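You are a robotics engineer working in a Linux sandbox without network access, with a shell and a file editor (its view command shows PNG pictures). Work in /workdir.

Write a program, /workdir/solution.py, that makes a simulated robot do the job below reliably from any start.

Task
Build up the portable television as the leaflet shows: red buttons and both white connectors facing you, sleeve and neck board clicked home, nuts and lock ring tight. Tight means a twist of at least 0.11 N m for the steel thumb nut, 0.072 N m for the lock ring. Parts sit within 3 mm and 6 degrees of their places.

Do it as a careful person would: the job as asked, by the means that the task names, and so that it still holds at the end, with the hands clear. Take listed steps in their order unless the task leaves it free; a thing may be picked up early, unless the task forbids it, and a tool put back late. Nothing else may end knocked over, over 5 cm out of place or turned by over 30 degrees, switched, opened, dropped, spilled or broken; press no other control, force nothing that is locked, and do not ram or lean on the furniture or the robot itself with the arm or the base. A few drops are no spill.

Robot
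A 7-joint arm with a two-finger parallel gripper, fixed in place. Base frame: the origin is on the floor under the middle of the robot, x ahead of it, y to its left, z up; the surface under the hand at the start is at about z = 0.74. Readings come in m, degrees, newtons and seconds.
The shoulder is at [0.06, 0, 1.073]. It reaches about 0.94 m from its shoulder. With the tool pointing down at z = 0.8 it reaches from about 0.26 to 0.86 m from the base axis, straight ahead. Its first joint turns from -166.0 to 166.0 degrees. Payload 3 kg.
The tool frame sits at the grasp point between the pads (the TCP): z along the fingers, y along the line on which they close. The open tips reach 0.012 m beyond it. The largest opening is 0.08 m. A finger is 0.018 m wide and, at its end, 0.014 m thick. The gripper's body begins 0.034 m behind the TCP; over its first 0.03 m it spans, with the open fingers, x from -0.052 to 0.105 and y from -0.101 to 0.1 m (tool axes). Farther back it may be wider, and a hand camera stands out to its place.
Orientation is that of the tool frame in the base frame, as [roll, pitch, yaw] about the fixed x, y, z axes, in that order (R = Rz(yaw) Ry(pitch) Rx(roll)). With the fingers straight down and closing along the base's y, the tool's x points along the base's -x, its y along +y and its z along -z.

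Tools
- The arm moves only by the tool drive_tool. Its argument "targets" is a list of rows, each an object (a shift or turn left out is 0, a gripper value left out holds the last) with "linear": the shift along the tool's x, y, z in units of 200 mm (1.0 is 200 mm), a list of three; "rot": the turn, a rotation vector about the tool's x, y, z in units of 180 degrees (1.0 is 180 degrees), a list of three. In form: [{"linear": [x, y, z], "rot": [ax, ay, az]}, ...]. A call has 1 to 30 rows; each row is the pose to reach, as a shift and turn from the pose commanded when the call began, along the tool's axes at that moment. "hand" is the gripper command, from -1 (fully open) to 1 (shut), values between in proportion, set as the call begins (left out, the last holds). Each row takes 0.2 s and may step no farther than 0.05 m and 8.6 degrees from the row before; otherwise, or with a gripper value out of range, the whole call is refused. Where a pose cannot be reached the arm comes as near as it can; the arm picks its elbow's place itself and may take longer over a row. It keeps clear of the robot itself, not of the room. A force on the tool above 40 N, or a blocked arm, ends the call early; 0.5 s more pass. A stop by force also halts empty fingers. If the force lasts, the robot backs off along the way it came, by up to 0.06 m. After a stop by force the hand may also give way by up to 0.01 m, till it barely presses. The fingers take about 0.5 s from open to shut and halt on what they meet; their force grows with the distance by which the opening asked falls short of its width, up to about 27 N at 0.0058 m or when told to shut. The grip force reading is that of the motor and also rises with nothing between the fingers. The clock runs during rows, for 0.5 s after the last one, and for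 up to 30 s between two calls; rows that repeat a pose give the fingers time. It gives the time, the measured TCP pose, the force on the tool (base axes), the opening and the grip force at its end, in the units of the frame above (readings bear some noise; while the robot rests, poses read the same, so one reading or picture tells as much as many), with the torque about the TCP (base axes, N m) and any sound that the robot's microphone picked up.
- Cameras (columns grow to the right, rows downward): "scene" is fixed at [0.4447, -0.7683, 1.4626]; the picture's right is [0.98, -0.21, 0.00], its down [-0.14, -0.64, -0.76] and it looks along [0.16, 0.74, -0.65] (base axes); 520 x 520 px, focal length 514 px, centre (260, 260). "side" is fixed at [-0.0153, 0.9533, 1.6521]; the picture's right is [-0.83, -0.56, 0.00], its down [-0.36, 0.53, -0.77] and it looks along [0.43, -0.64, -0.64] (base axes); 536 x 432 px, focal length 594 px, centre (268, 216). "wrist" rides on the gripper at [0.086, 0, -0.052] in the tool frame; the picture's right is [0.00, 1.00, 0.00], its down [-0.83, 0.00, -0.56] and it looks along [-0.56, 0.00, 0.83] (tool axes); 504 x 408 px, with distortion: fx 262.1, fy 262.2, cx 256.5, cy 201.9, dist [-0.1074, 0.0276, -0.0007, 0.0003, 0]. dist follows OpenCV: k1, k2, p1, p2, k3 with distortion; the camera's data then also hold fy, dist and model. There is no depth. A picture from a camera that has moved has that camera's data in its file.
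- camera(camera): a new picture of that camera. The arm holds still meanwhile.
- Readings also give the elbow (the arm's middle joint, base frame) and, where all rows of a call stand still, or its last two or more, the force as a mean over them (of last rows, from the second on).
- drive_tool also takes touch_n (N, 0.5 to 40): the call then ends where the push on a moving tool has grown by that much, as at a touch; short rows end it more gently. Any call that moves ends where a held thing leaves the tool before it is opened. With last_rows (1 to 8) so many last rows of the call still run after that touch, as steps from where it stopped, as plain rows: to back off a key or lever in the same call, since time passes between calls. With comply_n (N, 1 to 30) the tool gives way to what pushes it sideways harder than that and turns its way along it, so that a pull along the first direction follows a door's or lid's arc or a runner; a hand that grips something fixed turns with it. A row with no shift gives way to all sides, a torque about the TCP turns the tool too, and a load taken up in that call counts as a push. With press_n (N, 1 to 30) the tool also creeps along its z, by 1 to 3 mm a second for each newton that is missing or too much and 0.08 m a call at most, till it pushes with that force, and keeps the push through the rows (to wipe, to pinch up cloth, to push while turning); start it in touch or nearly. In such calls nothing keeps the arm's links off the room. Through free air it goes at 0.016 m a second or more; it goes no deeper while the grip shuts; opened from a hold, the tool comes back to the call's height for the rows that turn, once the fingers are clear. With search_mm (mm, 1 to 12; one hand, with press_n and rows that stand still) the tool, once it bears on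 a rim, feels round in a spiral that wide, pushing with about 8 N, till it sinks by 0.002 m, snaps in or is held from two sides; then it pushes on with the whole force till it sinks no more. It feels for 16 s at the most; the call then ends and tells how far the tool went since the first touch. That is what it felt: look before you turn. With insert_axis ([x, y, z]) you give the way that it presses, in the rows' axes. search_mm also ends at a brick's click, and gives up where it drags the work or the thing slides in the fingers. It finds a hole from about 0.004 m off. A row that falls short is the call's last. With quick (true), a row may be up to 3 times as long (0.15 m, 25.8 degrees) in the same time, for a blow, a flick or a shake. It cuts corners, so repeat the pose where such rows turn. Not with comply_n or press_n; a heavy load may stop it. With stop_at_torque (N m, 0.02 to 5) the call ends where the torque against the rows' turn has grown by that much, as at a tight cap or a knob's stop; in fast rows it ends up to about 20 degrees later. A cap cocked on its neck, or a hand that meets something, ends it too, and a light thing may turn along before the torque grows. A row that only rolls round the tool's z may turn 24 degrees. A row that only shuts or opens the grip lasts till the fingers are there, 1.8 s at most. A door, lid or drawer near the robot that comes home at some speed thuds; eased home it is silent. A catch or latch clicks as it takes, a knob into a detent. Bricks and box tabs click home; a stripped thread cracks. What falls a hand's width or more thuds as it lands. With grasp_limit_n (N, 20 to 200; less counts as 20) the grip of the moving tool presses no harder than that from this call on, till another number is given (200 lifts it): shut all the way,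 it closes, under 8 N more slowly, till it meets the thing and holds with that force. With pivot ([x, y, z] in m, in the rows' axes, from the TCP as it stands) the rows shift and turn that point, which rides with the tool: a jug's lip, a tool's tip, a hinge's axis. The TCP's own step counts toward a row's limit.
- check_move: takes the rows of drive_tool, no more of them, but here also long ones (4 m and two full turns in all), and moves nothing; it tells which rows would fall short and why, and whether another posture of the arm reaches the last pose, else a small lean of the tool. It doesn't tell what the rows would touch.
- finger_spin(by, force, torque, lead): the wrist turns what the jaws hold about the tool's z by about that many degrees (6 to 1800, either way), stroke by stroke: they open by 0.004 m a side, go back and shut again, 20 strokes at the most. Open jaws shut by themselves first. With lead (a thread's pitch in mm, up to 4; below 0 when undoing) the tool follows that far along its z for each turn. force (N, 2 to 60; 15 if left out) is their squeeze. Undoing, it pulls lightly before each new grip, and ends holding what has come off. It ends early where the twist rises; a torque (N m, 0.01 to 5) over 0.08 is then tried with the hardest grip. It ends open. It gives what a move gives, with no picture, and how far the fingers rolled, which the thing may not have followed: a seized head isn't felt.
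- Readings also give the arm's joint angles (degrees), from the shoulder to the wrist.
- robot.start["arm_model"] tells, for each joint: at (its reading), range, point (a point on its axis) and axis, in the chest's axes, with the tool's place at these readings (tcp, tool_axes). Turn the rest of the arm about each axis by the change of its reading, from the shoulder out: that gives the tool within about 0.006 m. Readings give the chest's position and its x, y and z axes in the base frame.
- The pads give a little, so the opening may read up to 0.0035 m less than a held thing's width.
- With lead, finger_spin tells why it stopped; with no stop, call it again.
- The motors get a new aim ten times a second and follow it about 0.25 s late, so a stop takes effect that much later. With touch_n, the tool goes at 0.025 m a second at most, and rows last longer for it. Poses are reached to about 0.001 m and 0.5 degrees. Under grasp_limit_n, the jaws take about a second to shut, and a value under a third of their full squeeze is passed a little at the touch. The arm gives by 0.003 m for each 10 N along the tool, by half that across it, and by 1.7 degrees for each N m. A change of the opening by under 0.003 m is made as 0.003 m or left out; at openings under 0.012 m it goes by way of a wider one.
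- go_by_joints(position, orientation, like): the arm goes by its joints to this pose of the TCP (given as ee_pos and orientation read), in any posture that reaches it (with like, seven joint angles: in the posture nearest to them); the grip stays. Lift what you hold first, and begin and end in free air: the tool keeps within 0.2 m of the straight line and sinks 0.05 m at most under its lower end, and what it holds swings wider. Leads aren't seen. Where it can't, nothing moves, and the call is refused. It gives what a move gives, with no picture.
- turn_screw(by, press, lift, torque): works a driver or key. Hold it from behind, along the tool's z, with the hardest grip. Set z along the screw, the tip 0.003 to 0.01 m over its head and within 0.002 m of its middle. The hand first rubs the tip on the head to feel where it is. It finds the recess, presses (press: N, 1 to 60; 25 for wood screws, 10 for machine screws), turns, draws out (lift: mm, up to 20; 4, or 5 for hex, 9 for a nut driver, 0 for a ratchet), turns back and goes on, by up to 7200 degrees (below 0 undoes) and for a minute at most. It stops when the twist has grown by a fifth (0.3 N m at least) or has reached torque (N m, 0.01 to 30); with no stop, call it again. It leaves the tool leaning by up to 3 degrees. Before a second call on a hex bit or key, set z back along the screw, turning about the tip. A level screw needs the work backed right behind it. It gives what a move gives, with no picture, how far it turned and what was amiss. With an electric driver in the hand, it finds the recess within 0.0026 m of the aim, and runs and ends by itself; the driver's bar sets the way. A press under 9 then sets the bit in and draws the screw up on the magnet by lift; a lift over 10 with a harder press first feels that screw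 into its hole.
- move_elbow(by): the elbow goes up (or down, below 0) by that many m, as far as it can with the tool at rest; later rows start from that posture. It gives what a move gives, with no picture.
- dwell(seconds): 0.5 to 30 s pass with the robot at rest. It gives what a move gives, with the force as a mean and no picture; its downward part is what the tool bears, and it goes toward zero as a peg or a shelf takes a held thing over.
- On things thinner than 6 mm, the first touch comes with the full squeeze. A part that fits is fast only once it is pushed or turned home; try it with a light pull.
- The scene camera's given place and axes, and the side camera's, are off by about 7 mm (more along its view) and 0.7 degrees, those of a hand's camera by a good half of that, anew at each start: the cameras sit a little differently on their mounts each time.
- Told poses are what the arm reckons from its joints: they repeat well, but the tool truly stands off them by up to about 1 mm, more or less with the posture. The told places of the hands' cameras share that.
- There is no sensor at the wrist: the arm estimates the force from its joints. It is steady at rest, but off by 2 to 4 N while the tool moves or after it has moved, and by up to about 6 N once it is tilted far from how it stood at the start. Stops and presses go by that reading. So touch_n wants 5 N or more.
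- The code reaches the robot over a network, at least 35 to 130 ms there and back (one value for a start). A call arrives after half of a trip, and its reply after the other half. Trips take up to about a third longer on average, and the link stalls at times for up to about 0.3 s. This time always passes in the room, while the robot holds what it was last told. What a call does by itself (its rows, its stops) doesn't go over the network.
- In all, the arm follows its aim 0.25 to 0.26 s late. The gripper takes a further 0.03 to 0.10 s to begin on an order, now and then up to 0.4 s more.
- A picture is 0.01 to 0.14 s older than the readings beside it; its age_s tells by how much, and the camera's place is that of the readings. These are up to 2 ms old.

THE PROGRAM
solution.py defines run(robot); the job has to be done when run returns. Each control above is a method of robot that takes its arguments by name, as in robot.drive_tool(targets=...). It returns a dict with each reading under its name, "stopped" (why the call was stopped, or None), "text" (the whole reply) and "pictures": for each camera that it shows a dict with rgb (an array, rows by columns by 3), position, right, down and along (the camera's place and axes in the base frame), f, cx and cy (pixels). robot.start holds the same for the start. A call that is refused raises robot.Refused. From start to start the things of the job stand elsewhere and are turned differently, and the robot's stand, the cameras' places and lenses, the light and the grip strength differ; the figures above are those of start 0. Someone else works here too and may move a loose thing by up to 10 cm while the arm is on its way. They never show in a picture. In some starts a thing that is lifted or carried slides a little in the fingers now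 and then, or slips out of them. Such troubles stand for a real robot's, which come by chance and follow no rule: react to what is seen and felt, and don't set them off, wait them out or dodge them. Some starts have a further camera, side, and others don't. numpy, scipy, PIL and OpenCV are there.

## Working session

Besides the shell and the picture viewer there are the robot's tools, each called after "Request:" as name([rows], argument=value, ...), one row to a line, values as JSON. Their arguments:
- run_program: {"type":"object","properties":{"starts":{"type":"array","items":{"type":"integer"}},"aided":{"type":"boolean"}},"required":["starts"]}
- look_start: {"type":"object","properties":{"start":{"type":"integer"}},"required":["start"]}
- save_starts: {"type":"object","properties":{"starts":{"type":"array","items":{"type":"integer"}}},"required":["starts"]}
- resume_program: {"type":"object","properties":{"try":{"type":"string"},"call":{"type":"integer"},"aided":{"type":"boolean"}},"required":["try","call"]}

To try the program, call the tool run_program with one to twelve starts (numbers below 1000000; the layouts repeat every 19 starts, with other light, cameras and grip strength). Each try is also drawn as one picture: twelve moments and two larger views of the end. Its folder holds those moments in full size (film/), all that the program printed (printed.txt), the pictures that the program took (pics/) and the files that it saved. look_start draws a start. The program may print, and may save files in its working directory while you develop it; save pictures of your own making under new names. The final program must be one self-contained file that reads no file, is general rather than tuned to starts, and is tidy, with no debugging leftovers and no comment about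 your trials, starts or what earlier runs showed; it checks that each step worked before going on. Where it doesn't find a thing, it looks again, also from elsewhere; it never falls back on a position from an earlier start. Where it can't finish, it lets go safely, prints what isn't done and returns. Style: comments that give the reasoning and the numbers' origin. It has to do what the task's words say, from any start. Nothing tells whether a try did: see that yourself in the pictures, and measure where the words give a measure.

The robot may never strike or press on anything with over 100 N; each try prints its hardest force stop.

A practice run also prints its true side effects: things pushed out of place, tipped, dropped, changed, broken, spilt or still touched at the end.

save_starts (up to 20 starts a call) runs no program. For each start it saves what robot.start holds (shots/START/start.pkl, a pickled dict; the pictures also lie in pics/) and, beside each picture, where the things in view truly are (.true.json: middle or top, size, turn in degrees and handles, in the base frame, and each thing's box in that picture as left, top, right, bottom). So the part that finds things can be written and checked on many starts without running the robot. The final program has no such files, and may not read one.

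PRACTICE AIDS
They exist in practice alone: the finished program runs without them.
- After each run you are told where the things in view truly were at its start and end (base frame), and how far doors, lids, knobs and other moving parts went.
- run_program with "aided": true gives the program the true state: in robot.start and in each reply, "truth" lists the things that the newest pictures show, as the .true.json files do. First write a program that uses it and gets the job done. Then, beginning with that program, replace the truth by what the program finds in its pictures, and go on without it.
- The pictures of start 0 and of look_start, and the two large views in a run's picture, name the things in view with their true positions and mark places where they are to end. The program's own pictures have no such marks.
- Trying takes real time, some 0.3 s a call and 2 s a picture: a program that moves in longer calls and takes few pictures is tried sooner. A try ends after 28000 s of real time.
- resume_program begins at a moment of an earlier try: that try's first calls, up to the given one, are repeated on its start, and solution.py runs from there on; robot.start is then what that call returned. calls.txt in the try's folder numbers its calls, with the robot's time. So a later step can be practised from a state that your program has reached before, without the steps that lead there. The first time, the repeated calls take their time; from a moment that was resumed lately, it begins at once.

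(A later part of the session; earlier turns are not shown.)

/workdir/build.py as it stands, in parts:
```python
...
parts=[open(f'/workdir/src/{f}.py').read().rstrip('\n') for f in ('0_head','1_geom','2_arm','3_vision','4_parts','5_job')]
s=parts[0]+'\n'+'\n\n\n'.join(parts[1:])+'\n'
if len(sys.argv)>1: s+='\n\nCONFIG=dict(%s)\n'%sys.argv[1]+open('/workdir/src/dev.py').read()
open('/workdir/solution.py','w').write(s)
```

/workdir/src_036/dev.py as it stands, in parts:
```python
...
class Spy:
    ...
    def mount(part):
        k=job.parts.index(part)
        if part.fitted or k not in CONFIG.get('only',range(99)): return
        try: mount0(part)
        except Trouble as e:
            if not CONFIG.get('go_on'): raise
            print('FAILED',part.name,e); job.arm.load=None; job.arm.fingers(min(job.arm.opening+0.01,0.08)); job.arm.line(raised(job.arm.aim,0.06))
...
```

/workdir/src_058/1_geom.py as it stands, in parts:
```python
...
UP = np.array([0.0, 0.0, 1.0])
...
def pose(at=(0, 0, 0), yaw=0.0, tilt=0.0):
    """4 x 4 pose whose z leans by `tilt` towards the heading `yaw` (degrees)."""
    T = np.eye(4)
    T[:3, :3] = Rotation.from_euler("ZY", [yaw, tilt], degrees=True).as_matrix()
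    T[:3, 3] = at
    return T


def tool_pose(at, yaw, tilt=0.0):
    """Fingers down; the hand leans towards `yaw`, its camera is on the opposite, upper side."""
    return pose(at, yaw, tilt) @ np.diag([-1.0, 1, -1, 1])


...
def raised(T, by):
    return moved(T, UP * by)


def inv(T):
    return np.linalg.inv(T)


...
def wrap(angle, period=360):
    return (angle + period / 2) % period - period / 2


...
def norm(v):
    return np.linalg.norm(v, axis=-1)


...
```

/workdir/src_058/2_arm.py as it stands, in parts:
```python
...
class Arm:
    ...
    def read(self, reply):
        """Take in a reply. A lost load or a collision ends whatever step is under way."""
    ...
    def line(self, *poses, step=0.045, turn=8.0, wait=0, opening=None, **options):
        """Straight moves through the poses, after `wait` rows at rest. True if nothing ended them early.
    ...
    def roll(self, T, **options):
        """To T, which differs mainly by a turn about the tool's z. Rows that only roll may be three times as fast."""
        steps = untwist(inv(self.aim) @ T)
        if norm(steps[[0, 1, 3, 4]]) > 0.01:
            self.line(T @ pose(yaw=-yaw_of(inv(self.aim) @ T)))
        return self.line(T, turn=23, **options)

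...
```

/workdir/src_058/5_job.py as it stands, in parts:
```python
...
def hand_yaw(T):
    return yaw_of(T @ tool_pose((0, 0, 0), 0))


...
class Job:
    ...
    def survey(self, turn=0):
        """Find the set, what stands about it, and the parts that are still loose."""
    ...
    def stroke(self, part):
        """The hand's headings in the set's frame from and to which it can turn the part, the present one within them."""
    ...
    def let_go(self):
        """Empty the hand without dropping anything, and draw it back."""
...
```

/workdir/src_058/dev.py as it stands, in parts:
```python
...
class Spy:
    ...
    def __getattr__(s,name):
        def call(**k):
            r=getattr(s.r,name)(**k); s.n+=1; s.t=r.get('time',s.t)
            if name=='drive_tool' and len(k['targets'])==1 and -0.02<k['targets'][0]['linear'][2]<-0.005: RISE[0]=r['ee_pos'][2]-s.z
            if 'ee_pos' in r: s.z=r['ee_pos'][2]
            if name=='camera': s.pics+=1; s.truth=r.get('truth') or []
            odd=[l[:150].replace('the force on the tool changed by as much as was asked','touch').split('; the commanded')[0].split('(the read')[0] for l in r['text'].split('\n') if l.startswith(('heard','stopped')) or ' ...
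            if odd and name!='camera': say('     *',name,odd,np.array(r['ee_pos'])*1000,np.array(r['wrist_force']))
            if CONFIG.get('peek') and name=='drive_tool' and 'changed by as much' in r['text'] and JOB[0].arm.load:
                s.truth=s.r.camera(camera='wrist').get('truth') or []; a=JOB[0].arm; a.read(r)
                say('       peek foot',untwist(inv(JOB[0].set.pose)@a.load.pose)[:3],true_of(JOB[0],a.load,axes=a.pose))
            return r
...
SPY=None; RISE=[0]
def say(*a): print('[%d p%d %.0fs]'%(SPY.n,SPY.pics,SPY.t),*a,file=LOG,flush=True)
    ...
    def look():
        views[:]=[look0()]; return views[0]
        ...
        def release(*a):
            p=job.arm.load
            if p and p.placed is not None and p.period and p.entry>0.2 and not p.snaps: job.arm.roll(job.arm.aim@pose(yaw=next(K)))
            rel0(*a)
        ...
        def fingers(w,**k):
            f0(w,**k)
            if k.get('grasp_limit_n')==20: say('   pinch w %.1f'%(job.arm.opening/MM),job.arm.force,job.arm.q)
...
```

```bash
cd /workdir && cat > tmp/x.py <<'E'
def main(job):
    job.survey(); arm=job.arm
    for p in job.parts[1:4]+job.parts[5:15]:
        for n in range(3):
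            try: job.mount(p); break
            except Trouble: job.let_go(); job.survey()
        if not p.thread: continue
        def nut():
            job.look()
            t=min([t for t in SPY.truth if p.name in t['name']],key=lambda t:norm(np.array(t['centre'][:2])-p.pose[:2,3]))
            return t['yaw']
        hand=lambda y: job.set.pose@p.seat@tool_pose(UP*p.thread.grip,y)
        arm.line(hand(hand_yaw(inv(job.set.pose)@arm.aim))); first,_,last=job.stroke(p); y0=nut(); mid=(first+last)/2
        arm.roll(hand(mid-35)); arm.fingers(0,grasp_limit_n=200); arm.roll(hand(mid+35)); job.release(6); arm.fingers(0,grasp_limit_n=200)
        out=[]
        for y in list(np.arange(25,-12,-8))+list(np.arange(-12,-75,-4)):
            arm.line(hand(mid+y)); a=wrap(y0-nut()); out.append((int(y),int(round(a)),round(float(arm.torque[2]),3)))
            if 'crack' in arm.text or (len(out)>3 and abs(out[-1][2]-out[2][2])>0.33): break
        say('CURVE',p.name,out); job.release(6); say('CURVE after',wrap(y0-nut())); arm.line(raised(arm.aim,0.05))
E
python3 - <<'E'
p='/workdir/src/dev.py'; s=open(p).read()
s=s.replace("            if name=='camera': s.pics","            if name=='finger_spin': say('SPIN',k,[l for l in r['text'].split('\\n') if 'twist' in l or 'rolled' in l or 'torque' in l])\n            if name=='camera': s.pics")
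open(p,'w').write(s)
E
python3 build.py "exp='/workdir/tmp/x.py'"
```

```text
(no output)
```

Request:
run_program(starts=[28,21,26,20], aided=true)

```text
start 28: the program ran to its end; ended at 975 s after 739 calls; force stops 0; side effects: none; picture: runs/060_start28/film.png
truly, at the start (base frame, m): oval speaker middle [0.939, 0.078, 0.754], turned 168.0 degrees; button board middle [0.711, -0.37, 0.768], turned -90.0 degrees; degaussing loop middle [0.577, 0.163, 0.744], turned 79.0 degrees; deflection yoke middle [0.748, 0.255, 0.766], turned -90.0 degrees; yoke clamp middle [0.615, -0.545, 0.745], turned 90.0 degrees; purity ring middle [0.635, -0.41, 0.761], turned -90.0 degrees; purity ring middle [0.555, -0.34, 0.761], turned -90.0 degrees; four-pole ring middle [0.555, -0.48, 0.761], turned -90.0 degrees; four-pole ring middle [0.635, -0.34, 0.761], turned -90.0 degrees; six-pole ring middle [0.555, -0.41, 0.761], turned -90.0 degrees; six-pole ring middle [0.635, -0.48, 0.761], turned -90.0 degrees; steel thumb nut middle [0.766, -0.29, 0.748], turned -111.0 degrees; steel thumb nut middle [0.769, -0.356, 0.748], turned -6.0 degrees; magnet sleeve middle [0.792, -0.429, 0.755], turned -93.0 degrees; lock ring middle [0.752, -0.543, 0.745], turned -83.0 degrees; neck board middle [0.834, 0.032, 0.751], turned 139.0 degrees
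truly, at the end (base frame, m): oval speaker middle [0.625, -0.224, 0.766], turned 90.0 degrees; button board middle [0.711, -0.37, 0.768], turned -90.0 degrees; degaussing loop middle [0.577, 0.163, 0.744], turned 79.0 degrees; deflection yoke middle [0.625, -0.08, 0.888], turned -91.0 degrees; yoke clamp middle [0.625, -0.084, 0.907], turned -91.0 degrees; purity ring middle [0.625, -0.08, 0.92], turned -91.0 degrees; purity ring middle [0.625, -0.079, 0.922], turned -90.0 degrees; four-pole ring middle [0.625, -0.08, 0.925], turned -91.0 degrees; four-pole ring middle [0.625, -0.08, 0.928], turned -91.0 degrees; six-pole ring middle [0.625, -0.08, 0.933], turned -91.0 degrees; six-pole ring middle [0.625, -0.08, 0.931], turned -91.0 degrees; steel thumb nut middle [0.675, -0.225, 0.762], turned -49.0 degrees; steel thumb nut middle [0.575, -0.225, 0.762], turned 92.0 degrees; magnet sleeve middle [0.625, -0.08, 0.929], turned -178.0 degrees; lock ring middle [0.625, -0.08, 0.94], turned -99.0 degrees; neck board middle [0.834, 0.032, 0.751], turned 139.0 degrees
end 975 s, 103 pictures

start 21: the program ran to its end; ended at 594 s after 443 calls; force stops 1, the hardest at 40 N; side effects: pt nut1 is still touched; picture: runs/060_start21/film.png
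truly, at the start (base frame, m): oval speaker middle [0.934, 0.037, 0.754], turned -17.0 degrees; button board middle [0.711, -0.37, 0.768], turned -90.0 degrees; degaussing loop middle [0.533, 0.208, 0.744], turned -56.0 degrees; deflection yoke middle [0.76, 0.195, 0.766], turned 46.0 degrees; yoke clamp middle [0.786, -0.418, 0.745], turned 41.0 degrees; purity ring middle [0.635, -0.41, 0.761], turned -90.0 degrees; purity ring middle [0.555, -0.34, 0.761], turned -90.0 degrees; four-pole ring middle [0.555, -0.48, 0.761], turned -90.0 degrees; four-pole ring middle [0.635, -0.34, 0.761], turned -90.0 degrees; six-pole ring middle [0.555, -0.41, 0.761], turned -90.0 degrees; six-pole ring middle [0.635, -0.48, 0.761], turned -90.0 degrees; steel thumb nut middle [0.745, 0.112, 0.748], turned -80.0 degrees; steel thumb nut middle [0.785, -0.218, 0.748], turned 165.0 degrees; magnet sleeve middle [0.465, -0.341, 0.755], turned -4.0 degrees; lock ring middle [0.675, -0.539, 0.745], turned 105.0 degrees; neck board middle [0.816, -0.023, 0.751], turned 44.0 degrees
truly, at the end (base frame, m): oval speaker middle [0.627, -0.221, 0.766], turned -91.0 degrees; button board middle [0.711, -0.37, 0.768], turned -90.0 degrees; degaussing loop middle [0.533, 0.208, 0.744], turned -56.0 degrees; deflection yoke middle [0.76, 0.195, 0.766], turned 46.0 degrees; yoke clamp middle [0.786, -0.418, 0.745], turned 41.0 degrees; purity ring middle [0.635, -0.41, 0.761], turned -90.0 degrees; purity ring middle [0.555, -0.34, 0.761], turned -90.0 degrees; four-pole ring middle [0.555, -0.48, 0.761], turned -90.0 degrees; four-pole ring middle [0.635, -0.34, 0.761], turned -90.0 degrees; six-pole ring middle [0.555, -0.41, 0.761], turned -90.0 degrees; six-pole ring middle [0.635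, -0.48, 0.761], turned -90.0 degrees; steel thumb nut middle [0.577, -0.22, 0.762], turned -59.0 degrees; steel thumb nut middle [0.677, -0.222, 0.762], turned -134.0 degrees; magnet sleeve middle [0.465, -0.341, 0.755], turned -4.0 degrees; lock ring middle [0.675, -0.539, 0.745], turned 105.0 degrees; neck board middle [0.816, -0.023, 0.751], turned 44.0 degrees
e "solution.py", line 355, in read
    raise Trouble("the arm met something")
<run_path>.Trouble: the arm met something

end 594 s, 70 pictures

start 26: the program ran to its end; ended at 1043 s after 779 calls; force stops 0; side effects: none; picture: runs/060_start26/film.png
truly, at the start (base frame, m): oval speaker middle [0.764, 0.184, 0.754], turned -84.0 degrees; button board middle [0.711, -0.27, 0.768], turned -90.0 degrees; degaussing loop middle [0.548, 0.351, 0.744], turned 70.0 degrees; deflection yoke middle [0.799, 0.334, 0.766], turned -66.0 degrees; yoke clamp middle [0.709, -0.449, 0.745], turned 168.0 degrees; purity ring middle [0.635, -0.31, 0.761], turned -90.0 degrees; purity ring middle [0.555, -0.24, 0.761], turned -90.0 degrees; four-pole ring middle [0.555, -0.38, 0.761], turned -90.0 degrees; four-pole ring middle [0.635, -0.24, 0.761], turned -90.0 degrees; six-pole ring middle [0.555, -0.31, 0.761], turned -90.0 degrees; six-pole ring middle [0.635, -0.38, 0.761], turned -90.0 degrees; steel thumb nut middle [0.479, -0.222, 0.748], turned -128.0 degrees; steel thumb nut middle [0.418, -0.013, 0.748], turned 149.0 degrees; magnet sleeve middle [0.765, -0.319, 0.755], turned 20.0 degrees; lock ring middle [0.356, -0.273, 0.745], turned 162.0 degrees; neck board middle [0.885, 0.165, 0.751], turned -60.0 degrees
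truly, at the end (base frame, m): oval speaker middle [0.629, -0.121, 0.766], turned -91.0 degrees; button board middle [0.711, -0.27, 0.768], turned -90.0 degrees; degaussing loop middle [0.548, 0.351, 0.744], turned 70.0 degrees; deflection yoke middle [0.631, 0.023, 0.888], turned -91.0 degrees; yoke clamp middle [0.631, 0.02, 0.907], turned -91.0 degrees; purity ring middle [0.63, 0.023, 0.92], turned -91.0 degrees; purity ring middle [0.63, 0.023, 0.922], turned -91.0 degrees; four-pole ring middle [0.63, 0.023, 0.925], turned -91.0 degrees; four-pole ring middle [0.63, 0.023, 0.928], turned -91.0 degrees; six-pole ring middle [0.63, 0.023, 0.933], turned -91.0 degrees; six-pole ring middle [0.63, 0.023, 0.931], turned -91.0 degrees; steel thumb nut middle [0.678, -0.123, 0.762], turned -51.0 degrees; steel thumb nut middle [0.578, -0.121, 0.762], turned -165.0 degrees; magnet sleeve middle [0.63, 0.023, 0.929], turned 125.0 degrees; lock ring middle [0.63, 0.023, 0.94], turned -135.0 degrees; neck board middle [0.885, 0.165, 0.751], turned -60.0 degrees
end 1043 s, 122 pictures

start 20: the program ran to its end; ended at 530 s after 405 calls; force stops 1, the hardest at 40 N; side effects: pt nut1 is still touched; picture: runs/060_start20/film.png
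truly, at the start (base frame, m): oval speaker middle [0.622, 0.203, 0.754], turned -97.0 degrees; button board middle [0.711, -0.27, 0.768], turned -90.0 degrees; degaussing loop middle [0.704, 0.383, 0.744], turned 26.0 degrees; deflection yoke middle [0.909, 0.214, 0.766], turned 61.0 degrees; yoke clamp middle [0.779, -0.422, 0.745], turned 89.0 degrees; purity ring middle [0.636, -0.311, 0.761], turned -90.0 degrees; purity ring middle [0.555, -0.24, 0.761], turned -90.0 degrees; four-pole ring middle [0.555, -0.38, 0.761], turned -90.0 degrees; four-pole ring middle [0.635, -0.24, 0.761], turned -90.0 degrees; six-pole ring middle [0.555, -0.31, 0.761], turned -90.0 degrees; six-pole ring middle [0.635, -0.38, 0.761], turned -90.0 degrees; steel thumb nut middle [0.842, 0.038, 0.748], turned 18.0 degrees; steel thumb nut middle [0.798, -0.081, 0.748], turned -121.0 degrees; magnet sleeve middle [0.774, -0.166, 0.755], turned -46.0 degrees; lock ring middle [0.421, -0.447, 0.745], turned -99.0 degrees; neck board middle [0.79, 0.154, 0.751], turned 25.0 degrees
truly, at the end (base frame, m): oval speaker middle [0.625, -0.124, 0.766], turned -90.0 degrees; button board middle [0.711, -0.27, 0.768], turned -90.0 degrees; degaussing loop middle [0.704, 0.383, 0.744], turned 26.0 degrees; deflection yoke middle [0.909, 0.214, 0.766], turned 61.0 degrees; yoke clamp middle [0.779, -0.422, 0.745], turned 89.0 degrees; purity ring middle [0.636, -0.311, 0.761], turned -90.0 degrees; purity ring middle [0.555, -0.24, 0.761], turned -90.0 degrees; four-pole ring middle [0.555, -0.38, 0.761], turned -90.0 degrees; four-pole ring middle [0.635, -0.24, 0.761], turned -90.0 degrees; six-pole ring middle [0.555, -0.31, 0.761], turned -90.0 degrees; six-pole ring middle [0.635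, -0.38, 0.761], turned -90.0 degrees; steel thumb nut middle [0.574, -0.124, 0.762], turned 17.0 degrees; steel thumb nut middle [0.674, -0.125, 0.762], turned -64.0 degrees; magnet sleeve middle [0.774, -0.166, 0.755], turned -46.0 degrees; lock ring middle [0.421, -0.447, 0.745], turned -99.0 degrees; neck board middle [0.79, 0.154, 0.751], turned 25.0 degrees
e "solution.py", line 355, in read
    raise Trouble("the arm met something")
<run_path>.Trouble: the arm met something

end 530 s, 62 pictures
```

```bash
cd /workdir; python3 - <<'E'
import glob,re
for d in sorted(glob.glob('/workdir/runs/060_*')):
    print('==',d[-8:])
    for l in open(d+'/log.txt'):
        if 'CURVE after' in l: print('   after',l.split()[-1])
        elif 'CURVE' in l:
            c=eval(l[l.index('[('):]); print(l.split('CURVE')[1][:6],' '.join('%d:%d'%(a,t*1000) for y,a,t in c))
        elif '40 N' in l: print(l[:150].strip())
E
grep -h SPIN runs/060_start28/log.txt | cut -c1-330 | head -4
```

```text
== _start20
 thumb -59:-120 -51:-30 -44:-140 -36:-30 -28:-50 -23:-190 -19:-190 -15:-170 -14:-130 -15:-110 -14:-100 -11:-150 -8:10 -4:-190 -1:-120 2:70 5:60 8:700
   after 8.0
[405 p62 530s]      * dwell ['stopped: the force on the tool passed its limit at 40 N '] [ 674.  -124.8  776.3] [ 1.4 -0.8  1.1]
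== _start21
 thumb -61:-10 -53:120 -46:60 -38:10 -31:60 -26:120 -22:80 -18:0 -15:70 -11:110 -8:30 -4:-10 -1:-20 2:-60 6:-10 9:0 12:10 15:30 17:1570
   after 17.0
[443 p70 594s]      * dwell ['stopped: the force on the tool passed its limit at 40 N '] [ 675.9 -222.7  777.4] [-1.7 -1.2  1.6]
== _start26
 thumb -40:-170 -32:-90 -24:-250 -16:-40 -9:-20 -5:-100 -2:-110 1:-20 4:-50 4:-140 4:-40 4:-80 5:-40 5:10 4:-130 4:-60 4:30 5:-80 5:940
   after 5.0
 thumb -61:-80 -55:-70 -48:-170 -40:-100 -33:-190 -28:-150 -24:-30 -21:-80 -17:-10 -13:-130 -10:-180 -7:-40 -3:0 0:-120 3:-70 6:-20 7:100 8:60 8:-80 8:-50 8:470
   after 8.0
 lock  -61:-140 -53:-60 -45:-80 -37:-60 -29:0 -24:110 -20:40 -16:40 -13:100 -10:50 -6:70 -2:160 2:-20 5:240 9:40 13:270
   after 13.0
== _start28
 thumb -56:-10 -48:-60 -40:-210 -32:-20 -24:60 -19:0 -15:150
   after -15.0
 thumb -62:-90 -54:-130 -46:-80 -38:100 -30:40 -25:60 -21:80 -17:70 -14:-10 -10:-50 -7:70 -4:80 0:90 3:10 6:130 8:150 8:10 9:80 9:420
   after 9.0
 lock  -60:170 -52:170 -44:100 -36:30 -28:140 -23:140 -19:110 -15:190 -12:260 -8:240 -3:240 1:260 5:270 8:270 12:490
   after 12.0
[179 p20 272s] SPIN {'by': 85.0, 'force': 30, 'torque': 0.16} ['torque: [0.05, -0.44, 0.01]', 'fingers rolled: 85.0']
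[182 p20 285s] SPIN {'by': 85.0, 'force': 30, 'torque': 0.16} ['torque: [-0.02, -0.42, 0.11]', 'fingers rolled: 11.0', 'stopped: the twist at the wrist rose to the torque asked for']
[317 p32 444s] SPIN {'by': 85.0, 'force': 30, 'torque': 0.16} ['torque: [-0.04, -0.21, -0.07]', 'fingers rolled: 85.0']
[320 p32 458s] SPIN {'by': 85.0, 'force': 30, 'torque': 0.16} ['torque: [0.09, -0.29, -0.04]', 'fingers rolled: 18.0', 'stopped: the twist at the wrist rose to the torque asked for']
```

```bash
cd /workdir && wc -l src/*.py && ls
```

```text
   14 src/0_head.py
  200 src/1_geom.py
  278 src/2_arm.py
  272 src/3_vision.py
  122 src/4_parts.py
  610 src/5_job.py
  123 src/dev.py
   49 src/t_world.py
 1668 total
an.py
ba.py
build.py
ds.py
geo.py
kin.py
learn.py
lg.py
lib0.py
lib1.py
lib2.py
lib3.py
meas.py
montage.py
mounts.json
mounts.pkl
offline.py
pics
rect.py
runs
rv.py
shots
solution.py
src
src_036
src_047
src_051
src_053
src_056
src_058
src_old
st.py
start0
t1.py
t2.py
tmp
tube.py
```

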